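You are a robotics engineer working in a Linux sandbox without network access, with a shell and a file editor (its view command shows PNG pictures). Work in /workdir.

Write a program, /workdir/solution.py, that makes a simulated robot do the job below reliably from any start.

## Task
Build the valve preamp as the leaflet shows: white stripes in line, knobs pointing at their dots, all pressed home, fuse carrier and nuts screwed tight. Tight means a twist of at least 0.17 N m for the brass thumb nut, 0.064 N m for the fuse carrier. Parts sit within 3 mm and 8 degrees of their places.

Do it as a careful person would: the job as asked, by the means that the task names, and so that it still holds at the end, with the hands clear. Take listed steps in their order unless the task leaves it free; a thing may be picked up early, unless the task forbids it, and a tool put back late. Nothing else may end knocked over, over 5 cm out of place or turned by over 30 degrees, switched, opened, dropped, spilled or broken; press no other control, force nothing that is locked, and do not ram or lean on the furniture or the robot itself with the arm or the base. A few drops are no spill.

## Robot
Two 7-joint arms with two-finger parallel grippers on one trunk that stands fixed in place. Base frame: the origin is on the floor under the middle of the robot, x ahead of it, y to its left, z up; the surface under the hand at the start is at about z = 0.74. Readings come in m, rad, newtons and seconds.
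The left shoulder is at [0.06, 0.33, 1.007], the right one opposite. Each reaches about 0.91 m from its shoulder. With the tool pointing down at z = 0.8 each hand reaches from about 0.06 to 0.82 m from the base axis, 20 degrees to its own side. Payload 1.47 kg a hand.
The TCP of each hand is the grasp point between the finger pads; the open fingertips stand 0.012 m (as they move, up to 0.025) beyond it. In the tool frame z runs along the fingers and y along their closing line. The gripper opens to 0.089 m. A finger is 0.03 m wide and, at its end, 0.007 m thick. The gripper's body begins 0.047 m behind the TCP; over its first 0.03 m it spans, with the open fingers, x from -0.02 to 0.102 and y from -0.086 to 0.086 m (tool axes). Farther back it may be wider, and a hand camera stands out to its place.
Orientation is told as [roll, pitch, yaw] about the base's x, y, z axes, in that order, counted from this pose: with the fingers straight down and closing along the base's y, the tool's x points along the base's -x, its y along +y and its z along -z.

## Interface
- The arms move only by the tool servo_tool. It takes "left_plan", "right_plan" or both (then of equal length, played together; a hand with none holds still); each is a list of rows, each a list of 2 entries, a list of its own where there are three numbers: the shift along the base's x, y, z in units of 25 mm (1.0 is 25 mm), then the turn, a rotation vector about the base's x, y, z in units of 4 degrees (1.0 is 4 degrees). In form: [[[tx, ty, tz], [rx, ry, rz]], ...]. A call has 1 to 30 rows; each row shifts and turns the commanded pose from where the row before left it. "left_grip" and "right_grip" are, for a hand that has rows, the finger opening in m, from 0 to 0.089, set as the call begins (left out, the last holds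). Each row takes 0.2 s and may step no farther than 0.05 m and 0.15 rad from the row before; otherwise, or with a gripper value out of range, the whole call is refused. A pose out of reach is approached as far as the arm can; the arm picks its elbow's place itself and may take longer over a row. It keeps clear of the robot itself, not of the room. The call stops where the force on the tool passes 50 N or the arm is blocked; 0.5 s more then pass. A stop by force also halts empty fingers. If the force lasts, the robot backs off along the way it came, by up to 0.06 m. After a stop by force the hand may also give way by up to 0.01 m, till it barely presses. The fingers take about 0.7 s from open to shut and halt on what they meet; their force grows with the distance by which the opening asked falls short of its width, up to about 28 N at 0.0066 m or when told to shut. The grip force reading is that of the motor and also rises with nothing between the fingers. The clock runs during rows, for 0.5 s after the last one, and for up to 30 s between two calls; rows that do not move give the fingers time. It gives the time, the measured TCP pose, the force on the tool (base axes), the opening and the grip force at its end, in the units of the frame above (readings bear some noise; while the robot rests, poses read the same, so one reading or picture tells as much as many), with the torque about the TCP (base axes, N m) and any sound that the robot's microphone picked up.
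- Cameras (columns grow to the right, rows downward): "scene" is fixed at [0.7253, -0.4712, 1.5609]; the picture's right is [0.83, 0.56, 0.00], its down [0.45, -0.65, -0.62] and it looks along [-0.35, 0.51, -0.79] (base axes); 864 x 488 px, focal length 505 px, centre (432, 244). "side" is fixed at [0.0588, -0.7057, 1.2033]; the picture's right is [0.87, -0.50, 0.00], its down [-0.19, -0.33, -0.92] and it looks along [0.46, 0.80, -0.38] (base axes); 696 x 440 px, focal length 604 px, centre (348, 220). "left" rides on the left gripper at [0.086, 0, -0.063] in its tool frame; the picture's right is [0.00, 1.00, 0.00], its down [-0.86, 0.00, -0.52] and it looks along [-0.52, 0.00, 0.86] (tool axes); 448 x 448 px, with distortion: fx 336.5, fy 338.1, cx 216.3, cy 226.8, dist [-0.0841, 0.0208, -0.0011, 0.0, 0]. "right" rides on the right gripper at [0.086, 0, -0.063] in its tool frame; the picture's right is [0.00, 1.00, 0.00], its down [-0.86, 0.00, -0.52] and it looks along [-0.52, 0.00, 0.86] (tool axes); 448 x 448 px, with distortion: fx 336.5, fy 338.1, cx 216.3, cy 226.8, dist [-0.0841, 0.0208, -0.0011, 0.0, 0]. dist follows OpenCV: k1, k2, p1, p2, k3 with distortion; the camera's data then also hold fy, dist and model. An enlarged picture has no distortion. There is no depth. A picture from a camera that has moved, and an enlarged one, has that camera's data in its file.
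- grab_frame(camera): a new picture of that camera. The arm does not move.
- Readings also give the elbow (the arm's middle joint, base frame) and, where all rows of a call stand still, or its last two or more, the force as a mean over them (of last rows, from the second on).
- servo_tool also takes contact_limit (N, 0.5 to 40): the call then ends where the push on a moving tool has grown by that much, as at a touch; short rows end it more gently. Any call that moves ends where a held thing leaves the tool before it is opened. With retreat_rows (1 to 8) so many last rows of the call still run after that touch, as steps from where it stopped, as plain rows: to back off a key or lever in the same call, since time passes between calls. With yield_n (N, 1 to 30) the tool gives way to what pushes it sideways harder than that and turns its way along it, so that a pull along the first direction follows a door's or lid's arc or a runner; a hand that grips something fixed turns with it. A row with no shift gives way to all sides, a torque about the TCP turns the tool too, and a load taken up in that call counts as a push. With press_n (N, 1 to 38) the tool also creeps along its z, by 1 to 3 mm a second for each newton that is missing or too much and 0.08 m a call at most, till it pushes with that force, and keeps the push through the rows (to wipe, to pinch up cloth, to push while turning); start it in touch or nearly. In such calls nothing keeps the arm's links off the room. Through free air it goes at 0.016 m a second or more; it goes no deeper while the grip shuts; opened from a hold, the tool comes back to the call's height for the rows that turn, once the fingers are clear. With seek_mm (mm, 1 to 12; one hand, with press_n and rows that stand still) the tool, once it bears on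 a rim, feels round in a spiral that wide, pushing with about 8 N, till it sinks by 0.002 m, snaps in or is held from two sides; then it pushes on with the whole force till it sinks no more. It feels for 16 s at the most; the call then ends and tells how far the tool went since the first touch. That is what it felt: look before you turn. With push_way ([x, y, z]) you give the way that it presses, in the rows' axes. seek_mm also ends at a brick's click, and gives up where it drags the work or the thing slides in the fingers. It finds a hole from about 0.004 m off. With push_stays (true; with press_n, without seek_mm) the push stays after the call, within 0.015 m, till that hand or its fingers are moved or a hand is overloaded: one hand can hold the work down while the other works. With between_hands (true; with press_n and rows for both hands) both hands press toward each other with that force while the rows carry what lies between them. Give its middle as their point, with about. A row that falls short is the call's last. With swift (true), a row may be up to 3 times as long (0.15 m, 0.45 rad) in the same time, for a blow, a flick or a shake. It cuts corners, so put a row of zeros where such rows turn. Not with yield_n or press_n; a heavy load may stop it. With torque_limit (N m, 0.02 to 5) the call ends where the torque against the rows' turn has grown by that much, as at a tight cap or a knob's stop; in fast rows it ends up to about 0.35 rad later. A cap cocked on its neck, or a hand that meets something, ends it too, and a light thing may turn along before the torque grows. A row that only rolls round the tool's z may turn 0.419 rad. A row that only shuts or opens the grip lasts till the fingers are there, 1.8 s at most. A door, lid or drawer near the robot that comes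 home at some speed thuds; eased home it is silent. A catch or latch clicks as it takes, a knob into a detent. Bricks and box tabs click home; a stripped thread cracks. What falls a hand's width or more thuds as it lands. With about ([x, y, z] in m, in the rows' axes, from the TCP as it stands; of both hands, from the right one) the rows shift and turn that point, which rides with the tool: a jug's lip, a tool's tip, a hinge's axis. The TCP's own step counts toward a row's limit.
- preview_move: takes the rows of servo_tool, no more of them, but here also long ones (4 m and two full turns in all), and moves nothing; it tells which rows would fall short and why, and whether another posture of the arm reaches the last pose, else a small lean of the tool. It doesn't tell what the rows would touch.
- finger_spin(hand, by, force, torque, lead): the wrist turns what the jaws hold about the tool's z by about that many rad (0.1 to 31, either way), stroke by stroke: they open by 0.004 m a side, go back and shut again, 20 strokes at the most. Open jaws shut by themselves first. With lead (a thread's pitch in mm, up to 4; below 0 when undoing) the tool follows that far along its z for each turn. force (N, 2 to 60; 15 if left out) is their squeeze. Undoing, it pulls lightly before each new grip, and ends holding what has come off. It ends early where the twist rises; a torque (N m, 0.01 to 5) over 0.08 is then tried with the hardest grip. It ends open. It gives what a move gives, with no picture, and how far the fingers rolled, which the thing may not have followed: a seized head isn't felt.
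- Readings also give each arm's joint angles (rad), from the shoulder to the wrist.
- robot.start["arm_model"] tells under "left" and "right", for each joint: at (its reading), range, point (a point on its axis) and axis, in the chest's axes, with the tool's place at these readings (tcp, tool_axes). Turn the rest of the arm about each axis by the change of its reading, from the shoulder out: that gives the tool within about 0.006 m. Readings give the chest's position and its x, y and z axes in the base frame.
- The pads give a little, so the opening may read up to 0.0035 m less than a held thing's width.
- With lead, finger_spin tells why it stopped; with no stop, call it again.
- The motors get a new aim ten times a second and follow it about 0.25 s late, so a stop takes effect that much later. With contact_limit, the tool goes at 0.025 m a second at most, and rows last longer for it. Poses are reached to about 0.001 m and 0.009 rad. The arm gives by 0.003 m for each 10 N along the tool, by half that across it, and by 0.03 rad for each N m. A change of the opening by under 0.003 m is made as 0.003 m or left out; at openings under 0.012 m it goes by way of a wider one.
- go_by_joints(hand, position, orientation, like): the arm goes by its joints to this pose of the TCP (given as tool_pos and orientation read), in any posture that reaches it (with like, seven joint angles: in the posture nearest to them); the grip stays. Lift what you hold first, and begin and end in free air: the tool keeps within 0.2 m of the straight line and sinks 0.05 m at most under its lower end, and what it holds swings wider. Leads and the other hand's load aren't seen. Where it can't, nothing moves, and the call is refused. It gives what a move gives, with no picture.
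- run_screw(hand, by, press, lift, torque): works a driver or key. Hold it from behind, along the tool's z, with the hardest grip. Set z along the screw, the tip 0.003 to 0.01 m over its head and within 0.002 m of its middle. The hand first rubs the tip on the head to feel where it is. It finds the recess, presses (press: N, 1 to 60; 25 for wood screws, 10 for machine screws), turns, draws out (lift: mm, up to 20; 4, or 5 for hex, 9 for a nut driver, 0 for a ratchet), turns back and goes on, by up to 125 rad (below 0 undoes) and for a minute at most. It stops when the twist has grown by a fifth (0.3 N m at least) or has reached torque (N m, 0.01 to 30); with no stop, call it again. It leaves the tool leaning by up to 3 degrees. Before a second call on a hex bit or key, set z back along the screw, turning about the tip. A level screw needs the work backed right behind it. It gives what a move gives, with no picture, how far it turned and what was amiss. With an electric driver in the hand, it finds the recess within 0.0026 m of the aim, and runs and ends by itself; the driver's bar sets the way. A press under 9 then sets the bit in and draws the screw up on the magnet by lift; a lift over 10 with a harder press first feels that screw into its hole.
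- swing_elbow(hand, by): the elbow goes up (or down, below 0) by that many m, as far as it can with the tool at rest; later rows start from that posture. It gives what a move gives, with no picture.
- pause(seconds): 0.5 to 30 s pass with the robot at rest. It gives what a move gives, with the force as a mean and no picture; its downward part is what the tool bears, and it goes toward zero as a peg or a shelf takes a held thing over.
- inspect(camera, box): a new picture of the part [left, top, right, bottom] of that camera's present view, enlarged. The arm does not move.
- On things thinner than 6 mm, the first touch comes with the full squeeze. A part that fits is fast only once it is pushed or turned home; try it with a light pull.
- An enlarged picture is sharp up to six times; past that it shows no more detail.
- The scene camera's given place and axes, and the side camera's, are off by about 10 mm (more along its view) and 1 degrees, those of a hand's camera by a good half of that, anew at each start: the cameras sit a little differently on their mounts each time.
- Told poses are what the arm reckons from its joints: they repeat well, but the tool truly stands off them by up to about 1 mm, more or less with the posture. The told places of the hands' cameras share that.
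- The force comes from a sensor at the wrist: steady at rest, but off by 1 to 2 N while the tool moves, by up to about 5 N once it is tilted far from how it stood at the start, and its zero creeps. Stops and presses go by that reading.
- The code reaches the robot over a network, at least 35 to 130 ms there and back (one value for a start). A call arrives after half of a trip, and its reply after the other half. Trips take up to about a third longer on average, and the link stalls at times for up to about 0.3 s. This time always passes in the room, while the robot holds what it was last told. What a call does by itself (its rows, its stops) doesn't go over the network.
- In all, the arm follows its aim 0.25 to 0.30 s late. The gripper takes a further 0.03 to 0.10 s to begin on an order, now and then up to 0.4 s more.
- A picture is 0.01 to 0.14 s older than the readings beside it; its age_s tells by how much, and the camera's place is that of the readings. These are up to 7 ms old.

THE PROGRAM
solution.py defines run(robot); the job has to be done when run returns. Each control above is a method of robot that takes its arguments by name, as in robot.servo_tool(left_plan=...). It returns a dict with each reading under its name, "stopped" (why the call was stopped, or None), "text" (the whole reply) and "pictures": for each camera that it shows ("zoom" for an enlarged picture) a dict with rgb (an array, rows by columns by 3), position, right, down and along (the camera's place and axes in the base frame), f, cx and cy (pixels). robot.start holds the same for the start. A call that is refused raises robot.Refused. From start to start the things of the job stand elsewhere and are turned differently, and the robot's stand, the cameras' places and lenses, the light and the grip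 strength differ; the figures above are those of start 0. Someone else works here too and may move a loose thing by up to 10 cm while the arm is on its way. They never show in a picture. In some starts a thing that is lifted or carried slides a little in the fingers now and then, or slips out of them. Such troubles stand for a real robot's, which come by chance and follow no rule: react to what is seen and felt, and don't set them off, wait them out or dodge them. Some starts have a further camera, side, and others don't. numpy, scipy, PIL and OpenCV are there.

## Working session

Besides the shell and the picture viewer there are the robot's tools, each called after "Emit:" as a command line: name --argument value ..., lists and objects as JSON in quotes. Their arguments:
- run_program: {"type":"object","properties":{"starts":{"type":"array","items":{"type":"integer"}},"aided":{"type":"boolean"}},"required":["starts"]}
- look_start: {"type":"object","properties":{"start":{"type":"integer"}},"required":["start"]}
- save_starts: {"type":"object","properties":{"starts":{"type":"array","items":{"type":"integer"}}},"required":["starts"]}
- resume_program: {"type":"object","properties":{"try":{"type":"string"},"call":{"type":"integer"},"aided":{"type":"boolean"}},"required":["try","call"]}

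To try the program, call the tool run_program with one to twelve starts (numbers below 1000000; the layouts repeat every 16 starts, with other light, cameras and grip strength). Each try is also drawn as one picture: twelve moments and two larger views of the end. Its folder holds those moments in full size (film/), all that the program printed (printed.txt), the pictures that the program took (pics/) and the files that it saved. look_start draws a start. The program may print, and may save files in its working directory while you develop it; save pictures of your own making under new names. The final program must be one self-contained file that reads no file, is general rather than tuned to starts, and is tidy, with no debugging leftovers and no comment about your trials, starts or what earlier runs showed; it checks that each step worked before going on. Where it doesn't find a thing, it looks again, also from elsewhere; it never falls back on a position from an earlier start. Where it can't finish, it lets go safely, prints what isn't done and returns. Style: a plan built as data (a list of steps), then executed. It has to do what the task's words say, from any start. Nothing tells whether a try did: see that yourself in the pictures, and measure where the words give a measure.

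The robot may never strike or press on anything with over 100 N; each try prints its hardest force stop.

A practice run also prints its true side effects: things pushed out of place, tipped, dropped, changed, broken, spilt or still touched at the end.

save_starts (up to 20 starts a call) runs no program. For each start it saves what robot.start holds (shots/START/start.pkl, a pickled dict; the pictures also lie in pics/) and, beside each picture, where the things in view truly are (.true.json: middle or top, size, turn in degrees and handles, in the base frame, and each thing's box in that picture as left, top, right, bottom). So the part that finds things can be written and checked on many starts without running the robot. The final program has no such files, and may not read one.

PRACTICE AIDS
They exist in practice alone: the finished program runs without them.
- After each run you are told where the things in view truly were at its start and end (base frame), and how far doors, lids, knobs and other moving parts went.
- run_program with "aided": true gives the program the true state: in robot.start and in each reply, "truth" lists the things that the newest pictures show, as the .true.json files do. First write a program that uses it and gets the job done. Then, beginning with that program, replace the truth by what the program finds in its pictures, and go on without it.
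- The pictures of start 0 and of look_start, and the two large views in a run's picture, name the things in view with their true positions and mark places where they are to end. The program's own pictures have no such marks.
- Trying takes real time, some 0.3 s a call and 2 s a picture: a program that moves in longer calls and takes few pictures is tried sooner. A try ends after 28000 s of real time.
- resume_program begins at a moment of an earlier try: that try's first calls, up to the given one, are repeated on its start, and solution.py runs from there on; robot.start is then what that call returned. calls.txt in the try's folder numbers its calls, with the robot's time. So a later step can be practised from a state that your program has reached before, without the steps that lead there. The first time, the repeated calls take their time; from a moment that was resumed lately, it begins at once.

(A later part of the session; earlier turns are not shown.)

```bash
cd /workdir; cat src/c_hand.py src/j_job.py
```

```text
# ---------------------------------------------------------------- moving a hand and taking pictures

class Trouble(Exception):
    """Something didn't go as planned; the step is tried again after a new look."""


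class Link:
    """The robot, its newest readings, and whether a part was heard to snap home."""

    def __init__(self, robot):
        self.robot = robot
        self.readings = robot.start
        self.snapped = False

    def call(self, control, **arguments):
        try:
            reply = getattr(self.robot, control)(**arguments)
        except self.robot.Refused as refusal:
            raise Trouble(f'{control} was refused: {refusal}') from None
        if 'left_tool_pos' in reply:
            self.readings = reply
        self.snapped |= bool(re.search(r'heard:.*snap', reply['text']))
        return reply


class Hand:
    """One arm with its gripper and camera."""

    def __init__(self, link, side):
        start = link.robot.start
        self.link, self.side = link, side
        self.arm = Arm(start['arm_model'][side], frame(np.array(start['chest axes']).T, start['chest position']))
        self.home = self.arm.forward(HOME_POSTURE)[0]
        self.lens = start['pictures'][side]
        self.mount_error = np.zeros(7)
        self.load = np.zeros((0, 4))
        self.failed_at = []

    def reading(self, name):
        return np.array(self.link.readings[f'{self.side}_{name}'])

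    @property
    def pose(self):
        roll, pitch, yaw = self.reading('orientation')
        R = about_z(yaw) @ rotation([0, pitch, 0]) @ rotation([roll, 0, 0]) @ FINGERS_DOWN
        return frame(R, self.reading('tool_pos'))

    @property
    def joints(self):
        return self.reading('joint angles')

    @property
    def opening(self):
        return float(self.reading('grip_width'))

    @property
    def balls(self):
        return np.vstack([hand_balls(self.opening), self.load])

    def load_now(self):
        """The force and the torque on the tool."""
        return np.r_[self.reading('contact_force'), self.reading('wrist_torque')]

    def play(self, poses=(), grip=None, wait=0, rest=1, **options):
        """Goes through the poses after `wait` still rows and before `rest` more; gives the last reply."""
        way = [self.pose] * (wait + 1) + list(poses)
        way += way[-1:] * rest
        rows = [[((b[:3, 3] - a[:3, 3]) / 0.025).tolist(),
                 (rotation_vector(b[:3, :3] @ a[:3, :3].T) / (4 * DEG)).tolist()] for a, b in zip(way, way[1:])]
        if grip is not None:
            options[f'{self.side}_grip'] = float(np.clip(grip, 0, FULL_OPENING))
        for first in range(0, len(rows), 30):
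            reply = self.link.call('servo_tool', **{f'{self.side}_plan': rows[first:first + 30]}, **options)
            if reply['stopped']:
                break
        return reply

    def move(self, poses, **options):
        """A move through free air, which nothing should stop."""
        reply = self.play(poses, **options)
        if reply['stopped']:
            raise Trouble(f'the {self.side} hand was stopped: {reply["stopped"]}')
        if distance(self.pose[:3, 3], poses[-1][:3, 3]) > 0.008:
            raise Trouble(f'the {self.side} hand fell short')

    def settle(self, goal):
        """Takes out what is left of the error at a pose."""
        for _ in range(2):
            turn = rotation_vector(goal[:3, :3] @ self.pose[:3, :3].T)
            if distance(self.pose[:3, 3], goal[:3, 3]) < 0.6 * MM and np.linalg.norm(turn) < 0.4 * DEG:
                break
            self.move(straight(self.pose, goal, 0.012))

    def rise(self, height):
        """Goes straight up; an arm that was pushing needs a second go, as the first only unloads it."""
        goal = moved(self.pose, height * UP)
        reply = self.play(straight(self.pose, goal, 0.01))
        if reply['stopped']:
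            raise Trouble(f'the {self.side} hand was stopped: {reply["stopped"]}')
        if distance(self.pose[:3, 3], goal[:3, 3]) > 0.003:
            self.move(straight(self.pose, goal, 0.01))

    def grip(self, opening):
        self.play(grip=opening, rest=5)

    def push(self, forces, travel):
        """Pushes down with one force after another till a snap is heard or the tool has sunk by this travel.
        The arm bends aside under the load, so each push first takes it back into line."""
        line = self.pose
        for force in forces:
            sunk = line[2, 3] - self.pose[2, 3]
            if not self.link.snapped and sunk < travel:
                self.play([moved(line, -sunk * UP)], rest=3, press_n=force, push_way=DOWN)

    def feel(self, goal, limit, step=0.005):
        """Goes straight to the goal; True if a touch ended the move before it."""
        reply = self.play(straight(self.pose, goal, step), contact_limit=limit)
        if reply['stopped'] and 'force on the tool changed' not in reply['stopped']:
            raise Trouble(f'the {self.side} hand was stopped: {reply["stopped"]}')
        return bool(reply['stopped'])

    def travel(self, goal, room, **options):
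        way = route(self.arm, self.joints, self.pose, goal, self.balls, room)
        if way is None:
            raise Trouble(f'the {self.side} hand has no way there')
        self.move(way[0], **options)

    def park(self, room):
        """Brings the empty hand home, out of the other's way, with the arm in its usual posture."""
        if np.abs(self.joints - HOME_POSTURE).max() > 0.15:
            way = route(self.arm, self.joints, self.pose, self.home, self.balls, room)
            if way is None:
                self.play(straight(self.pose, moved(self.pose, max(1.08 - self.pose[2, 3], 0) * UP)))
            else:
                self.move(way[0])
        if np.abs(self.joints - HOME_POSTURE).max() > 0.15:
            self.link.call('go_by_joints', hand=self.side, position=self.home[:3, 3].tolist(),
                           orientation=[0.0, 0.0, float(yaw_and_lean(self.home)[0])], like=HOME_POSTURE.tolist())

    def picture(self, box):
        shot = self.link.call('inspect', camera=self.side, box=[int(edge) for edge in box])['pictures']['zoom']
        return View(shot, self)

    def zoom(self, target, size):
        """An enlarged picture of a square of this size round the target."""
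        local = point(inverse(self.pose @ CAMERA_MOUNT @ small_motion(self.mount_error)), *target)
        width, focal = self.lens['rgb'].shape[1], self.lens['f']
        half = min(max(focal * size / 2 / local[2], width / 12), width / 2)
        centre = np.clip(local[:2] / local[2] * focal + (self.lens['cx'], self.lens['cy']), half, width - half)
        return self.picture(np.r_[centre - half, centre + half])

    def tiles(self):
        """The whole view in four enlarged pictures."""
        width = self.lens['rgb'].shape[1]
        return [self.picture(np.r_[corner, corner + 0.53 * width]) for corner in grid(*[[0, 0.47 * width]] * 2)]


def small_motion(x):
    return frame(rotation(x[3:6]), x[:3])


def viewing_pose(eye, target, yaw):
    """The tool pose near this yaw that puts the camera at the eye and aims it at the target."""
    upright = about_z(yaw) @ FINGERS_DOWN
    R = swing(upright @ CAMERA_MOUNT[:3, 2], unit(np.subtract(target, eye))) @ upright
    return frame(R, eye - R @ CAMERA_MOUNT[:3, 3])


# ---------------------------------------------------------------- the job

@dataclass
class Step:
    """A part, the place of its foot on the chassis (mm), and how it goes home: pushed with a force (N)
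    till it snaps in, or screwed down a thread (mm) till it takes a twist (N m). lead is how far (mm)
    above its place it first meets what takes it."""
    name: str
    kind: str
    place: tuple
    lead: float = 20
    push: float = 0.0
    thread: float = 0.0
    twist: float = 0.0

    @property
    def home(self):
        return frame(p=np.array(self.place) * MM)


PLAN = [
    Step('valve V1', 'small valve', (-70, 58, 51), push=36),
    Step('valve V2', 'small valve', (0, 58, 51), push=36),
    Step('valve V3', 'large valve', (70, 58, 51), push=36),
    Step('can over V1', 'can', (-70, 58, 51), lead=83, push=20),
    Step('can over V2', 'can', (0, 58, 51), lead=83, push=20),
    Step('capacitor C1', 'capacitor', (-25, 0, 52), push=30),
    Step('capacitor C2', 'capacitor', (40, 0, 52), push=30),
    Step('transformer T1', 'transformer', (-90, 0, 51), push=36),
    Step('fuse carrier F1', 'fuse carrier', (100, 0, 53), thread=3, twist=0.13),
    Step('knob GAIN', 'red knob', (-100, -58, 53), push=25),
    Step('knob TONE', 'blue knob', (-45, -58, 53), push=25),
    Step('knob LEVEL', 'yellow knob', (10, -58, 53), push=25),
    Step('valve guard', 'guard', (0, 58, 146)),
    Step('left thumb nut', 'nut', (-122, 58, 154), thread=6, twist=0.23),
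    Step('right thumb nut', 'nut', (122, 58, 154), thread=6, twist=0.23)]

MOST_MOVES = 12


class Builder:
    """Carries out the steps."""

    def __init__(self, robot):
        self.link = Link(robot)
        self.hands = [Hand(self.link, side) for side in ('left', 'right')]
        self.observer = Observer(self.hands)
        self.scene = self.observer.scene
        self.carrying = None
        self.up_to_date = False

    def carry_out(self, step):
        """Makes moves till the step's part is home; False if it can't be brought there."""
        for hand in self.hands:
            hand.failed_at.clear()
        for _ in range(MOST_MOVES):
            try:
                self.clear_hands()
                if not self.up_to_date:
                    self.observer.survey()
                    self.up_to_date = True
                if self.part_of(step) is None:
                    self.advance(step)
                if self.part_of(step) is not None:
                    if step.twist:
                        self.screw(step, self.part_of(step))
                    return True
            except Trouble as trouble:
                print(f'{step.name}: {trouble}')
                self.up_to_date = False
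        return False

    def part_of(self, step):
        """The part that is in the step's place, or None."""
        return next((part for part in self.scene.fitted if np.allclose(part.pose, step.home)), None)

    def clear_hands(self):
        """Sets down what is held, and parks the arms."""
        if self.carrying:
            self.put_back(self.carrying)
        for hand in self.hands:
            hand.park(self.observer.room)

    def put_back(self, move):
        """Returns the held part to where it was taken, or else lowers it till it touches something."""
        hand, part = move.hand, move.part
        try:
            if hand.opening > 0.004:
                hand.rise(HOVER)
                in_hole = bool(part.kind.spigot and part.upright)
                self.set_down(replace(move, put=move.pick, rest=Rest(move.pick @ inverse(move.grip.frame), 0, in_hole)))
        except Trouble:
            if hand.opening > 0.004:
                hand.play(straight(hand.pose, moved(hand.pose, (TABLE - hand.pose[2, 3]) * UP), 0.01), contact_limit=3)
        self.let_go(move)

    def let_go(self, move):
        self.carrying, move.hand.load = None, move.hand.load[:0]
        move.hand.grip(move.grip.opening)
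        move.hand.rise(HOVER)

    def advance(self, step):
        """Makes one move toward the step's goal."""
        kind, scene = KINDS[step.kind], self.scene
        goal = Rest(moved(scene.chassis @ step.home, step.thread * MM * UP))
        parts = sorted((part for part in scene.loose if part.kind is kind),
                       key=lambda part: (not part.upright, distance(part.middle, goal.pose[:3, 3])))
        if not parts:
            raise Trouble(f'no {kind.name} is to be seen')
        move = self.plan_move(parts, goal)
        move.hand.failed_at.append(move.pick)
        self.pick(move)
        move.hand.failed_at[-1] = move.put
        if move.rest is goal:
            self.fit_in(move, step)
        else:
            self.set_down(move)
            move.part.pose = move.rest.pose
            self.let_go(move)
        move.hand.failed_at.pop()

    def plan_move(self, parts, goal):
        """A move for one of these parts, or else one that takes a neighbour out of its way."""
        scene = self.scene
        for part in parts:
            self.observer.study(part)
            move = Planner(self.hands, scene, part).next_move(goal)
            if move:
                return move
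        if not any(hand.failed_at for hand in self.hands):
            for part in parts:
                for other in sorted(scene.loose, key=lambda other: distance(other.middle, part.middle))[1:]:
                    if distance(other.middle, part.middle) < 0.11 and other.kind.shape is not GUARD:
                        self.observer.study(other)
                        move = Planner(self.hands, scene, other).move_aside(part)
                        if move:
                            return move
        for hand in self.hands:
            hand.failed_at.clear()
        raise Trouble(f'there is no way to take the {parts[0].kind.name}')

    def pick(self, move):
        hand, part, room = move.hand, move.part, self.scene.room(without=move.part)
        opening = next((wide for wide in np.minimum(move.grip.opening + np.array([0.012, 0.006]), FULL_OPENING)
                        if not room.lift(move.pick, finger_balls(wide), 3 * MM)), move.grip.opening)
        hand.grip(opening)
        hand.travel(moved(move.pick, HOVER * UP), self.scene.room(), rest=2)
        move.pick = self.observer.check_before_pick(hand, part) @ inverse(squared(part)) @ move.pick
        hand.settle(moved(move.pick, HOVER * UP))
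        if hand.feel(move.pick, 4) and hand.pose[2, 3] > move.pick[2, 3] + 1.5 * MM:
            hand.rise(HOVER)
            raise Trouble(f'the fingers met something on their way to the {part.kind.name}')
        hand.settle(move.pick)
        hand.grip(0)
        if not -4 * MM < hand.opening - move.grip.width < 3 * MM:
            hand.grip(opening)
            hand.rise(HOVER)
            raise Trouble(f'the {part.kind.name} was not gripped as planned')
        self.carrying, hand.load = move, move.load
        hand.rise(HOVER)

    def carry(self, move, shape, base, rise):
        """Brings the part over its rest on the chassis or the mat (shape, at base) and lines it up by sight.
        Gives the tool's pose for the part at the rest, and the base's pose as seen."""
        hand, part = move.hand, move.part
        hand.travel(moved(move.put, rise * UP), self.scene.room(without=part), rest=2)
        if hand.opening < move.grip.width - 4 * MM:
            raise Trouble(f'the {part.kind.name} slipped out of the fingers')
        planned = inverse(move.grip.frame)
        held = self.observer.held_pose(hand, part.kind.shape, planned)
        seen, score = self.observer.check_before_put(hand, shape, base, move.rest.pose[:3, 3], part)
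        if shape is CHASSIS_DETAIL and score < 0.6:
            raise Trouble('the chassis has moved')
        target = moved(move.put @ planned, (move.rest.pose[2, 3] - (move.put @ planned)[2, 3]) * UP)
        return seen @ inverse(base) @ target @ inverse(held), seen

    def set_down(self, move):
        """Lowers the part onto the mat or into a hole."""
        hand, kind, rest = move.hand, move.part.kind, move.rest
        depth = kind.spigot * rest.in_hole
        put, _ = self.carry(move, BENCH, self.scene.bench, depth + 0.02)
        drop = self.scene.room(without=move.part).lift(put, move.grip.balls, LEAST_GAP)
        for offset in np.vstack([np.zeros(3), ring(0, 0, 0, 1.7 * MM, 6)[:, :3], ring(0, 0, 0, 3.2 * MM, 9)[:, :3]]):
            aim = moved(put, offset)
            hand.settle(moved(aim, max(depth + 0.005, drop) * UP))
            hand.feel(moved(aim, (drop if drop else -3 * MM) * UP), 2.5, 0.002)
            short = hand.pose[2, 3] - put[2, 3]
            if short < max(drop + MM, depth - 4 * MM, 4 * MM):
                return
            if not rest.in_hole:
                break
            hand.move(straight(hand.pose, moved(aim, (depth + 0.005) * UP)))
        raise Trouble(f'the {kind.name} would not go down')

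    def fit_in(self, move, step):
        """Lowers the part into its place, feeling for the way in, pushes it home and lets it go."""
        hand, part, link = move.hand, move.part, self.link
        put, self.scene.chassis = self.carry(move, CHASSIS_DETAIL, self.scene.chassis, (step.lead + 15) * MM)
        hand.settle(moved(put, (step.lead + 3) * MM * UP))
        link.snapped = False
        hand.feel(moved(put, -3 * MM * UP), 3, 0.003)
        if hand.pose[2, 3] > put[2, 3] + 2.5 * MM and not link.snapped:
            hand.play(rest=3, press_n=step.push or 8, seek_mm=3.5, push_way=DOWN)
        short = hand.pose[2, 3] - put[2, 3]
        if short > (8 if step.push else 2.5) * MM and not link.snapped:
            raise Trouble(f'the {step.kind} would not go in')
        if step.push and short < 2.5 * MM:
            hand.push([0.6 * step.push, step.push, step.push], 3 * MM)
        self.let_go(move)
        part.pose = self.scene.chassis @ step.home
        if step.push and not link.snapped:
            self.press_top(hand, part, put)
        self.scene.loose.remove(part)
        self.scene.fitted.append(Part(part.kind, step.home))

    def press_top(self, hand, part, like):
        """Pushes a part home with the shut fingertips, with the tool turned like this."""
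        R, top = like[:3, :3], point(part.pose, 0, 0, part.kind.shape.length)
        lowest = [-(PAD_HALF_WIDTH - 2 * MM) * np.sign(R[2, 0]) * (abs(R[2, 0]) > 0.1), 0, tip_depth(0)]
        pose = frame(R, top - R @ lowest)
        if self.scene.room(without=part).lift(pose, hand_balls(0), LEAST_GAP):
            raise Trouble(f'there is no room to push the {part.kind.name} home')
        hand.travel(moved(pose, 0.02 * UP), self.scene.room())
        hand.grip(0)
        hand.feel(moved(pose, -4 * MM * UP), 3)
        hand.push([12, 22, 30, 36, 36, 36], 0.012)
        hand.rise(HOVER)
        if not self.link.snapped:
            raise Trouble(f'the {part.kind.name} did not snap in')

    def plan_strokes(self, part):
        """The hand and the tool's poses for the longest clockwise stroke that there is room for."""
        shape, room = part.kind.shape, self.scene.room(without=part)
        seat = self.scene.chassis @ part.pose
        low = shape.drums[shape.main, 0]
        strokes = []
        for slant in np.array([0, -15, 15, -30, 30]) * DEG:
            grip = grip_at(slanted(slant), [0.02 * np.sin(slant), 0, low + 2.5 * MM + PAD_HALF_WIDTH * abs(np.sin(slant))],
                           2 * shape.radius, 0)
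            poses = seat @ frame(about_z(-np.arange(0, 720, 5) * DEG)) @ grip.frame
            clear = room.lift(poses, grip.balls, LEAST_GAP) + room.lift(moved(poses, 0.01 * UP), grip.balls, 4 * MM) == 0
            for hand in self.hands:
                free = clear & (hand.arm.spare_reach(poses) > LEAST_SPARE_REACH)
                for first in range(0, 72, 3):
                    count = int(np.cumprod(free[first:first + 49]).sum())
                    for count in range(count, 6, -8):
                        strokes.append((20 / count + 6 * abs(slant) + distance(hand.arm.shoulder, seat[:3, 3]),
                                        hand, grip, poses[first:first + count]))
        for _, hand, grip, poses in sorted(strokes, key=lambda stroke: stroke[0]):
            way = route(hand.arm, hand.joints, hand.pose, poses[0], hand_balls(grip.opening), self.scene.room())
            if way and hand.arm.follow(way[1], poses, room) is not None:
                return hand, grip, poses
        raise Trouble(f'there is no room to turn the {part.kind.name}')

    def screw(self, step, part):
        """Turns the part stroke by stroke, keeping centred on it by feel, till it takes the step's twist."""
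        self.clear_hands()
        hand, grip, stroke = self.plan_strokes(part)
        hand.grip(grip.opening + 0.002)
        hand.travel(moved(stroke[0], HOVER * UP), self.scene.room())
        if hand.feel(stroke[0], 4):
            raise Trouble(f'the fingers met something on their way to the {step.kind}')
        axis = (self.scene.chassis @ part.pose)[:3, 3]
        turned, at = 0.0, 0
        while turned < (step.thread + 3) * 2 * np.pi:
            if at:
                hand.move(stroke[at::-1][np.r_[0:at:2, at]], grip=grip.opening, wait=2)
            hand.settle(stroke[0])
            idle = hand.load_now()
            hand.grip(0)
            if abs(hand.opening - grip.width) > 3 * MM:
                self.scene.fitted.remove(part)
                raise Trouble(f'the {step.kind} is not in its place')
            across = stroke[0][:3, 1]
            shift = across * np.clip((hand.load_now() - idle)[:3] @ across / 6700, -2 * MM, 2 * MM)
            stroke, axis = moved(stroke, shift), axis + shift
            reply = hand.play(stroke, torque_limit=0.4 * step.twist)
            at = int(np.abs(stroke - hand.pose)[:, :3, :3].sum((1, 2)).argmin())
            while reply['stopped'] and at < len(stroke) - 1:
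                at += 1
                hand.play(stroke[at:at + 1], rest=2)
                force, torque = np.split(hand.load_now() - idle, 2)
                if torque[2] + np.cross(hand.pose[:3, 3] - axis, force)[2] > step.twist:
                    hand.grip(grip.opening)
                    hand.rise(HOVER)
                    return
            turned += at * 5 * DEG
        raise Trouble(f'the {step.kind} does not come tight')

    def build(self, steps):
        """Carries out the steps in their order; gives those that are not done."""
        done = 0
        while done < len(steps) and self.carry_out(steps[done]):
            done += 1
        try:
            self.clear_hands()
        except Trouble as trouble:
            print(trouble)
        return steps[done:]


def run(robot):
    undone = Builder(robot).build(PLAN)
    print('Not done: ' + ', '.join(step.name for step in undone) if undone else 'The preamp is built.')
```

```bash
cd /workdir; cat src/d_sight.py src/e_shapes.py src/f_search.py
```

```text
# ---------------------------------------------------------------- pictures, and fitting outlines to them

class View:
    """A picture from a hand's camera, and where it was taken from."""

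    def __init__(self, shot, hand):
        self.hand = hand
        self.told = frame(np.array([shot['right'], shot['down'], shot['along']]).T, shot['position'])
        self.told_focal, self.centre = shot['f'], np.array([shot['cx'], shot['cy']]) - 0.5
        self.image = cv2.GaussianBlur(np.sqrt(shot['rgb'].astype(np.float32) / 255 + 0.01), (0, 0), 0.8)
        self.grain = float(np.median(distance(self.image[::4, 2::4], self.image[::4, ::4])))
        self.tool, self.opening = hand.pose, hand.opening
        self.mask_fingers()

    def mask_fingers(self):
        self.clear = np.zeros(self.image.shape[:2], np.uint8)
        self.clear[3:-3, 3:-3] = 1
        for finger in np.split(finger_balls(self.opening), 2):
            swollen = finger[:, None, :3] + (finger[:, None, 3:] + 1.2 * MM) * np.r_[np.eye(3), -np.eye(3)]
            for piece in (swollen[:15], swollen[15:24], swollen[22:]):
                self.mask(piece.reshape(-1, 3))

    def mask(self, points):
        """Rules out what is behind a solid with these corners, given in the tool's frame."""
        corners = self.project(apply(self.tool, points))
        cv2.fillConvexPoly(self.clear, cv2.convexHull(np.clip(corners, -9999, 9999).astype(np.int32)), 0)

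    @property
    def pose(self):
        return self.told @ small_motion(self.hand.mount_error)

    @property
    def eye(self):
        return self.pose[:3, 3]

    @property
    def focal(self):
        return self.told_focal * (1 + self.hand.mount_error[6])

    def project(self, points):
        pose = self.pose
        local = (points - pose[:3, 3]) @ pose[:3, :3]
        return local[..., :2] / np.maximum(local[..., 2:], MM) * self.focal + self.centre

    def sample(self, pixels, picture=None):
        picture = self.image if picture is None else picture
        flat = pixels.reshape(len(pixels), -1, 2).astype(np.float32)
        values = cv2.remap(picture, flat, None, cv2.INTER_LINEAR, borderMode=cv2.BORDER_REPLICATE)
        return values.reshape(pixels.shape[:-1] + picture.shape[2:])

    def shows(self, points, room):
        """Which of the points are in the picture, behind neither a finger nor a thing of the room."""
        if not len(points):
            return np.zeros(0, bool)
        shown = self.sample(self.project(points), self.clear) > 0
        if room is not None and shown.any():
            shown[shown] = room.in_sight(points[shown], self.eye)
        return shown

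    def trace(self, shape, T, room):
        """The seen points of a shape's outline, their pixels, and the directions across it there."""
        points, tangents, seen = shape.outline(point(inverse(T), *self.eye))
        points, tangents = apply(T, points), tangents @ T[:3, :3].T
        seen = seen & self.shows(points, room)
        pixels = self.project(points[seen])
        ahead = unit(self.project(points[seen] + 0.1 * MM * tangents[seen]) - pixels)
        return points[seen], pixels, ahead[:, ::-1] * [-1, 1]


def edge_cues(view, shape, T, room, spread):
    """Edge strengths along short lines across the outline, and how fast each line's middle moves
    with the shape's pose and with the camera's mount, in units of the spread."""
    points, pixels, across = view.trace(shape, T, room)
    if not len(points):
        return np.zeros((0, len(OFFSETS))), np.zeros((0, 6)), np.zeros((0, 7))
    local = apply(inverse(view.pose), points)
    width = np.maximum(spread * view.focal / local[:, 2:], 0.9)
    line = pixels[:, None] + (width * (OFFSETS[:, None] + [-1 / 9, 0, 1 / 9]).ravel())[..., None] * across[:, None]
    half_step = (np.maximum(width / 12, 0.7) * across)[:, None]
    strength = distance(view.sample(line + half_step), view.sample(line - half_step)) * view.sample(line, view.clear)
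    strength = strength.reshape(len(points), -1, 3).max(2)
    strength = (strength / (strength.max(1, keepdims=True) + 0.015 + 2 * view.grain)) ** 3
    outward = np.sum(across * (pixels - view.centre), 1, keepdims=True)
    slope = np.c_[across * view.focal, -outward] / local[:, 2:] / width
    in_room = slope @ view.pose[:3, :3].T
    by_pose = np.c_[in_room, np.cross(points - point(T, *shape.middle), in_room)]
    return strength, by_pose, np.c_[-slope, -np.cross(local, slope), outward / width]


OFFSETS = np.linspace(-3, 3, 19)
MOUNT_DOUBT = np.r_[[6 * MM] * 3, [0.01] * 3, 0.006]


def fit(shape, T, views, doubt, spreads, room=None, calibrate=()):
    """The pose near T at which the shape's outline lies on the pictures' edges.

    doubt tells how far T may be off (x, y, z and turns about them, or a 6 x 6 matrix of such
    motions); the edges are sought within ever smaller spreads, given in mm. The mounts of the
    cameras on the hands in calibrate are corrected along with it.
    """
    motions = np.diag(doubt) if np.ndim(doubt) == 1 else doubt
    state = np.concatenate([np.zeros(6)] + [hand.mount_error / MOUNT_DOUBT for hand in calibrate])
    for spread in spreads:
        strengths, rates = [], []
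        for view in views:
            strength, by_pose, by_mount = edge_cues(view, shape, T, room, spread * MM)
            strengths.append(strength)
            rates.append(np.hstack([by_pose @ motions] + [by_mount * MOUNT_DOUBT * (hand is view.hand)
                                                          for hand in calibrate]))
        strength, rate, step = np.vstack(strengths), np.vstack(rates), np.zeros(len(state))
        for _ in range(6):
            weight = strength * np.exp(-0.5 * (OFFSETS - (rate @ step)[:, None]) ** 2)
            total = weight.sum(1) + 1e-9
            weighted = rate.T * total / (total + 0.25) / 4
            step = np.linalg.solve(weighted @ rate + np.eye(len(state)), weighted @ (weight @ OFFSETS / total) - state)
        state += step
        motion, middle = motions @ step[:6], point(T, *shape.middle)
        T = frame(rotation(motion[3:]), middle + motion[:3]) @ moved(T, -middle)
        for hand, error in zip(calibrate, state[6:].reshape(-1, 7)):
            hand.mount_error = error * MOUNT_DOUBT
    return T


def sharpness(across, along, grain):
    """Near 1 for a clear edge that runs the expected way, from the squared changes across and along it."""
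    return across / (across + 5 * along + (0.012 + 1.5 * grain) ** 2)


def edge_match(view, shape, T, room):
    """The sharpness of the picture at each seen point of the shape's outline."""
    points, pixels, across = view.trace(shape, T, room)
    if not len(points):
        return np.zeros(0)
    slack = np.maximum(0.5 * MM * view.focal / distance(points, view.eye), 1)[:, None]
    line = pixels[:, None] + (slack * np.linspace(-1, 1, 5))[..., None] * across[:, None]
    changes = (distance(view.sample(line + way[:, None]), view.sample(line - way[:, None])) ** 2
               for way in (across, across[:, ::-1] * [-1, 1]))
    return sharpness(*changes, view.grain).max(1)


COLOURS = ['red', 'yellow', 'blue', 'dark', 'white']


def colour_match(image):
    """How much each pixel of a view's image looks like each of COLOURS, from 0 to 1."""
    warm, cool = np.log(image[..., 0] / image[..., 1]), np.log(image[..., 2] / image[..., 1])
    bright = image.max(-1)
    red, blue = ramp(warm, 0.12, 0.28), ramp(cool, 0.1, 0.2)
    yellow = ramp(cool, -0.17, -0.33) * (1 - ramp(warm, 0.25, 0.4))
    dark = ramp(bright, 0.58, 0.38) * (1 - red) * (1 - blue)
    white = ramp(warm, -0.19, -0.09) * ramp(cool, -0.11, -0.05) * ramp(bright, 0.4, 0.55) * (1 - red) * (1 - blue)
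    return np.stack([red, yellow, blue, dark, white], -1)


def likeness(shape, T, views, room):
    """How well the pictures agree with the shape at T: from 0, not at all, to 1."""
    edges, colours = [np.full(12, 0.4)], [np.full(3, 0.5)]
    for view in views:
        edges.append(edge_match(view, shape, T, room))
        points, colour, seen = shape.patches(point(inverse(T), *view.eye))
        points = apply(T, points)
        seen = seen & view.shows(points, room)
        if seen.any():
            colours.append(colour_match(view.sample(view.project(points[seen])))[np.arange(seen.sum()), colour[seen]])
    edge, colour = np.concatenate(edges).mean(), np.concatenate(colours).mean()
    return edge * (0.45 + 0.55 * min(colour / 0.6, 1)) if len(colours) > 1 else edge


# ---------------------------------------------------------------- shapes (measures in mm)

def ring(x, y, z, radius, count):
    """Points and tangents of a level circle."""
    angle = (np.arange(count) + 0.5) * 2 * np.pi / count
    outward = np.c_[np.cos(angle), np.sin(angle), 0 * angle]
    return np.c_[np.array([x, y, z]) + radius * outward, np.cross(UP, outward)]


def line(a, b, count):
    return np.c_[np.linspace(a, b, 2 * count + 1)[1::2], np.tile(unit(np.subtract(b, a)), (count, 1))]


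def rectangle(x0, x1, y0, y1, z, spacing):
    corners = np.array([[x0, y0, z], [x1, y0, z], [x1, y1, z], [x0, y1, z], [x0, y0, z]], float)
    return np.vstack([line(a, b, int(distance(a, b) / spacing) + 2) for a, b in zip(corners, corners[1:])])


class Flat:
    """A thing known by lines on its upper side."""

    def __init__(self, *lines):
        lines = np.vstack(lines)
        self.points, self.tangents = lines[:, :3] * MM, lines[:, 3:]
        self.middle = np.median(self.points[:, 2]) * UP

    def outline(self, eye):
        leading = np.shape(eye)[:-1] + self.points.shape
        return np.broadcast_to(self.points, leading), np.broadcast_to(self.tangents, leading), np.ones(leading[:-1], bool)

    def patches(self, eye):
        return np.zeros(np.shape(eye)[:-1] + (0, 3)), np.zeros(0, int), np.zeros(np.shape(eye)[:-1] + (0,), bool)


class Strip(Flat):
    """A level strip; as with a turned part, length is its extent along z and radius half its width."""

    def __init__(self, half_span, radius, length, *lines):
        super().__init__(rectangle(-half_span, half_span, -radius, radius, length, 12), *lines)
        self.half_span, self.radius, self.length = half_span * MM, radius * MM, length * MM
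        self.skin = grid(np.linspace(-half_span, half_span, 19), [-radius, 0, radius], [0, length]) * MM

    def prisms(self, T):
        return [prism(T, self.half_span, self.radius, T[2, 3] + self.length)]


class Turned:
    """A part made of drums (low, high, radius, colour) along its z, from its foot up.

    rings are further circles (z, radius) on it, and dome is a bulb (z, radius, height) on its top.
    """

    def __init__(self, drums, rings=(), dome=None):
        self.drums = np.array([drum[:3] for drum in drums]) * MM
        self.colours = [drum[3] for drum in drums]
        self.dome = None if dome is None else np.array(dome) * MM
        self.length = self.drums[-1, 1] if dome is None else self.dome[0] + self.dome[2]
        self.radius = self.drums[:, 2].max()
        bulk = [(high - low) * radius * (colour != 'glass') for low, high, radius, colour in drums]
        self.main = int(np.argmax(bulk))
        self.middle = UP * self.drums[self.main, :2].mean()
        self.rims = Flat(*[ring(0, 0, z, radius, int(6 + radius)) for z, radius in rings])
        self.flanks = np.array([(z, radius) for low, high, radius in self.drums
                                for z in np.linspace(low, high, 2 * int((high - low) / 0.005) + 1)[1::2]])
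        self.solid = self.drums.copy()
        self.solid[-1, 1] = self.length
        self.skin = np.vstack([ring(0, 0, z, radius, 10)[:, :3] for low, high, radius in self.solid
                               for z in np.linspace(low, high, 3)])

    def prisms(self, T):
        upright, lying, yaw = abs(T[2, 2]), np.hypot(*T[:2, 2]), np.arctan2(T[1, 2], T[0, 2])
        prisms = []
        for low, high, radius in self.solid:
            centre, half = point(T, 0, 0, (low + high) / 2), (high - low) / 2
            prisms.append(prism(level(*centre, yaw), half * lying, radius * (1 - upright),
                                centre[2] + half * upright + radius * lying, radius * upright))
        return prisms

    def hides(self, points, eye, drums):
        """Which points are behind one of the drums."""
        ray = eye[..., None, :] - points
        nearest = -np.sum(points[..., :2] * ray[..., :2], -1) / (np.sum(ray[..., :2] ** 2, -1) + 1e-12)
        hidden = np.zeros(points.shape[:-1], bool)
        for low, high, radius in drums:
            a, b = ((z - points[..., 2]) / (ray[..., 2] + 1e-12) for z in (low + 0.1 * MM, high - 0.1 * MM))
            leave = np.maximum(a, b)
            t = np.clip(nearest, np.maximum(np.minimum(a, b), 0), leave)[..., None]
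            hidden |= (leave > 0) & (distance(points[..., :2], -t * ray[..., :2]) < radius - 0.45 * MM)
        return hidden

    def outline(self, eye):
        """Points and tangents of the edges, and which of them show, for eyes in the part's frame."""
        points, tangents, _ = ([piece] for piece in self.rims.outline(eye))
        z, radius = self.flanks.T
        bearing = np.arctan2(eye[..., 1:2], eye[..., :1])
        spread = np.arccos(np.minimum(radius / (np.hypot(eye[..., :1], eye[..., 1:2]) + 1e-9), 1))
        for angle in (bearing - spread, bearing + spread):
            points.append(np.stack([radius * np.cos(angle), radius * np.sin(angle), z + 0 * angle], -1))
            tangents.append(np.broadcast_to(UP, points[-1].shape))
        if self.dome is not None:
            centre, scale = self.dome[0] * UP, self.dome[[1, 1, 2]]
            circle, turn = ring(0, 0, 0, 1, 24), np.swapaxes(swing(UP, unit((eye - centre) / scale)), -1, -2)
            points.append(circle[:, :3] @ turn * scale + centre)
            tangents.append(unit(circle[:, 3:] @ turn * scale))
        points, tangents = np.concatenate(points, -2), np.concatenate(tangents, -2)
        seen = ~self.hides(points, eye, self.drums[[colour != 'glass' for colour in self.colours]])
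        if self.dome is not None:
            seen[..., -24:] &= points[..., -24:, 2] > self.dome[0] - MM
        return points, tangents, seen

    def patches(self, eye):
        """Points within the coloured drums, their colours, and which of them no other drum hides."""
        points, colours, seen = [], [], []
        for k, ((low, high, radius), colour) in enumerate(zip(self.drums, self.colours)):
            if colour != 'glass' and (high - low) * radius > 60 * MM ** 2:
                count = 3 + int((high - low) * radius / (30 * MM ** 2)) // 2
                angle = 2.4 * np.arange(count)
                inside = np.c_[0.45 * radius * np.c_[np.cos(angle), np.sin(angle)],
                               np.linspace(low, high, 2 * count + 1)[1::2]]
                points.append(np.broadcast_to(inside, np.shape(eye)[:-1] + inside.shape))
                colours += [COLOURS.index(colour)] * count
                others = [drum for drum, other in zip(self.drums, self.colours) if other != colour and drum[2] > 5 * MM]
                seen.append(~self.hides(points[-1], eye, others))
        return np.concatenate(points, -2), np.array(colours), np.concatenate(seen, -1)


OCTAL_BASE = [(0, 13, 3.7, 'dark'), (13, 28.6, 15.5, 'dark')]
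OCTAL_RINGS = [(0, 3.2), (13, 15.4), (28.6, 15.3)]
SMALL_VALVE = Turned(OCTAL_BASE + [(29, 63, 13.7, 'glass')], OCTAL_RINGS + [(59.7, 11), (63.5, 13)], (63, 13.6, 10.3))
LARGE_VALVE = Turned(OCTAL_BASE + [(32, 79, 16.4, 'glass')], OCTAL_RINGS + [(75.7, 13.5), (79.5, 15.6)], (79, 16.3, 10.3))
TRANSFORMER = Turned([OCTAL_BASE[0], (13, 21, 15.4, 'dark'), (23, 57, 17, 'red'), (57, 59, 15.1, 'red')],
                     [(0, 3.2), (13, 15.3), (21, 15.3), (23, 17), (57, 17), (59, 15.1)])
CAN = Turned([(0, 82.7, 18.8, 'white')], [(0, 18.7), (12, 18.8), (70.3, 18.8), (82.7, 18.4), (83, 5.5), (0, 17.5)])
CAN_TOP = Flat(ring(0, 0, 83, 18.4, 24), ring(0, 0, 83, 5.5, 24))
CAPACITOR = Turned([(0, 10, 4, 'dark'), (11.5, 52, 15, 'blue'), (52, 54, 11.2, 'white')], [(11.5, 14.8), (52, 15), (54, 11.2)])
FUSE = Turned([(0, 21, 3.2, 'white'), (21, 37.6, 9.5, 'dark')], [(0, 2.6), (5.5, 3.2), (21, 3.2), (21, 9.5), (37.6, 9)])
NUT = Turned([(0.6, 15, 12.5, 'yellow'), (15, 16, 11.5, 'yellow')], [(0.6, 12.5), (15, 12.5), (16, 11.5), (0, 3.2)])
KNOBS = {colour: Turned([(0.6, 17.8, 12.5, colour), (17.8, 18.8, 11.5, colour)], [(0.6, 12.5), (17.8, 12.5), (0, 3.4)])
         for colour in ('red', 'blue', 'yellow')}

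OCTAL_SOCKETS = [(-70, 58), (0, 58), (70, 58), (-90, 0)]
CHASSIS_LINES = [
    *[ring(x, y, 64, 16.3, 20) for x, y in OCTAL_SOCKETS],
    *[ring(x, 0, 62, 14.7, 20) for x in (-25, 40)],
    ring(100, 0, 74, 8.8, 12),
    rectangle(59, 119.2, -78, -45.6, 54.3, 8),
    rectangle(-139.4, 139.4, -94.6, 94.6, 49, 20)]
CHASSIS = Flat(*CHASSIS_LINES)
CHASSIS_DETAIL = Flat(
    *CHASSIS_LINES,
    *[ring(x + dx, y + dy, 64, 1.4, 5) for x, y in OCTAL_SOCKETS for dx, dy in ring(0, 0, 0, 8.75, 8)[:, :2]],
    *[ring(x, 0, 62, 4.6, 10) for x in (-25, 40)],
    *[ring(x, -39, 50, 1.4, 6) for x in (-100, -45, 10)],
    ring(100, 0, 74, 4, 10))
GUARD = Strip(136, 20, 8, *[ring(x, 0, 8, 4, 8) for x in (-122, 122)],
              *[line((x + dx, -13, 8.5), (x + dx, 13, 8.5), 2) for x in range(-96, 97, 12) for dx in (-2.35, 2.35)])

# The mat with what is fixed on it: two racks (x, y, half length, top) and the leaflet's stand.
RACKS = [(-220, -5, 135, 16), (220, -40, 100, 24)]
RACK_HOLES = [(-220, y, 16) for y in (-110, -40, 30, 100)] + [(220, y, 24) for y in (-110, -40, 30)]
BENCH = Flat(rectangle(-397, 397, -167, 357, 0, 25), line((-210, 160, 3), (210, 160, 3), 20),
             *[rectangle(x - 25, x + 25, y - half, y + half, top, 12) for x, y, half, top in RACKS])


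# ---------------------------------------------------------------- searching the table

class Lookout:
    """The pictures taken from one spot, turned to look straight down and boiled down to maps:
    how sharp an edge is near for each of eight directions, then how well each colour matches."""

    SIZE, PIXEL, DIRECTIONS = 800, 1.4 * MM, 8

    def __init__(self, views):
        self.views, self.eye = views, views[0].eye
        self.focal = (self.eye[2] - MAT) / self.PIXEL
        self.maps = np.zeros((self.DIRECTIONS + len(COLOURS), self.SIZE, self.SIZE), np.int8)
        self.clear = np.zeros((self.SIZE, self.SIZE), bool)
        corners = np.c_[grid([-0.1, 0.1], [-0.1, 0.1]), [MAT - self.eye[2]] * 4] + self.eye
        for view in views:
            warp = cv2.getPerspectiveTransform(*(np.float32(camera.project(corners)) for camera in (view, self)))
            clear = cv2.warpPerspective(view.clear, warp, self.clear.shape, flags=cv2.INTER_NEAREST)
            left, top, width, height = cv2.boundingRect(clear)
            box = np.s_[top:top + height, left:left + width]
            smooth = cv2.GaussianBlur(view.image, (0, 0), 0.35 * view.focal / self.focal)
            image = cv2.warpPerspective(smooth, warp, self.clear.shape, borderMode=cv2.BORDER_REPLICATE)[box]
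            fresh = (clear[box] > 0) & ~self.clear[box]
            for layer, values in zip(self.maps, self.layers(image, view.grain)):
                layer[box][fresh] = 200 * (values[fresh] - 0.5)
            self.clear[box] |= fresh

    def layers(self, image, grain):
        dx, dy = (cv2.Sobel(image, cv2.CV_32F, *order, scale=0.25) for order in ((1, 0), (0, 1)))
        xx, xy, yy = ((a * b) @ np.ones(3, np.float32) for a, b in ((dx, dx), (dx, dy), (dy, dy)))
        for angle in np.arange(self.DIRECTIONS) * np.pi / self.DIRECTIONS:
            c, s = np.float32([np.cos(angle), np.sin(angle)])
            along = c * c * xx + 2 * c * s * xy + s * s * yy
            sharp = sharpness(xx + yy - along, along, grain + 0.025)
            yield cv2.GaussianBlur(cv2.dilate(sharp, np.ones((3, 3))), (0, 0), 0.8)
        yield from np.moveaxis(colour_match(image), -1, 0)

    def project(self, points):
        return (points[..., :2] - self.eye[:2]) * self.focal / (self.eye[2] - points[..., 2:]) + self.SIZE / 2

    def index(self, points):
        """Where the points are in a flattened map."""
        return np.clip(np.rint(self.project(points)), 0, self.SIZE - 1).astype(np.int32) @ np.int32([1, self.SIZE])

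    def scores(self, shape, turns, places):
        """Summed edge and colour clues, and their counts, for each turn of the shape round each of
        these places of its middle, which lie close together."""
        centre = places.mean(0)
        eye, into_room = (self.eye - centre) @ turns + shape.middle, np.swapaxes(turns, -1, -2)
        points, tangents, edge_seen = shape.outline(eye)
        points = (points - shape.middle) @ into_room + centre
        ahead = self.project(points + MM * tangents @ into_room) - self.project(points)
        directions = np.rint(np.arctan2(ahead[..., 1], ahead[..., 0]) / np.pi * self.DIRECTIONS) % self.DIRECTIONS
        patches, colours, patch_seen = shape.patches(eye)
        patches = (patches - shape.middle) @ into_room + centre
        shifts = self.index(places) - self.index(centre)
        result = []
        for spots, layer, seen in ((points, directions, edge_seen), (patches, self.DIRECTIONS + colours, patch_seen)):
            spots = (self.index(spots) + layer * self.SIZE ** 2).astype(np.int32)
            sums = [self.maps.take(row[shown, None] + shifts, mode='clip').sum(0) for row, shown in zip(spots, seen)]
            result += [np.array(sums) / 200, np.repeat(seen.sum(1)[:, None], len(places), 1)]
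        return np.array(result)


def search(shape, turns, places, lookouts, room, count):
    """The likeliest few (score, pose) of the shape, turned by one of turns, with its middle at one of places."""
    if isinstance(shape, Turned) and len(places):
        layer = Lookout.DIRECTIONS + COLOURS.index(shape.colours[shape.main])
        clues = np.array([lookout.maps[layer].take(lookout.index(places)) for lookout in lookouts], float)
        places = places[clues.sum(0) > -25 * (clues != 0).sum(0)]
    if not len(places):
        return []
    totals = np.zeros((4, len(turns), len(places)))
    cells = np.unique(np.c_[places[:, :2] // 0.07, places[:, 2] // 0.02], axis=0, return_inverse=True)[1].ravel()
    for lookout in lookouts:
        shown = lookout.clear.take(lookout.index(places))
        if room is not None and shown.any():
            shown[shown] = room.in_sight(places[shown] + 0.005 * UP, lookout.eye)
        for cell in np.unique(cells[shown]):
            chosen = np.flatnonzero(shown & (cells == cell))
            totals[..., chosen] += lookout.scores(shape, turns, places[chosen])
    scores = (totals[0] - 15) / (totals[1] + 60) + 0.4 * totals[2] / (totals[3] + 8)
    best, found = scores.max(0), []
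    while len(found) < count and best.max() > -1:
        k = best.argmax()
        turn = turns[scores[:, k].argmax()]
        found.append((best[k], frame(turn, places[k] - turn @ shape.middle)))
        best[distance(places, places[k]) < 0.02] = -1
    return found
```

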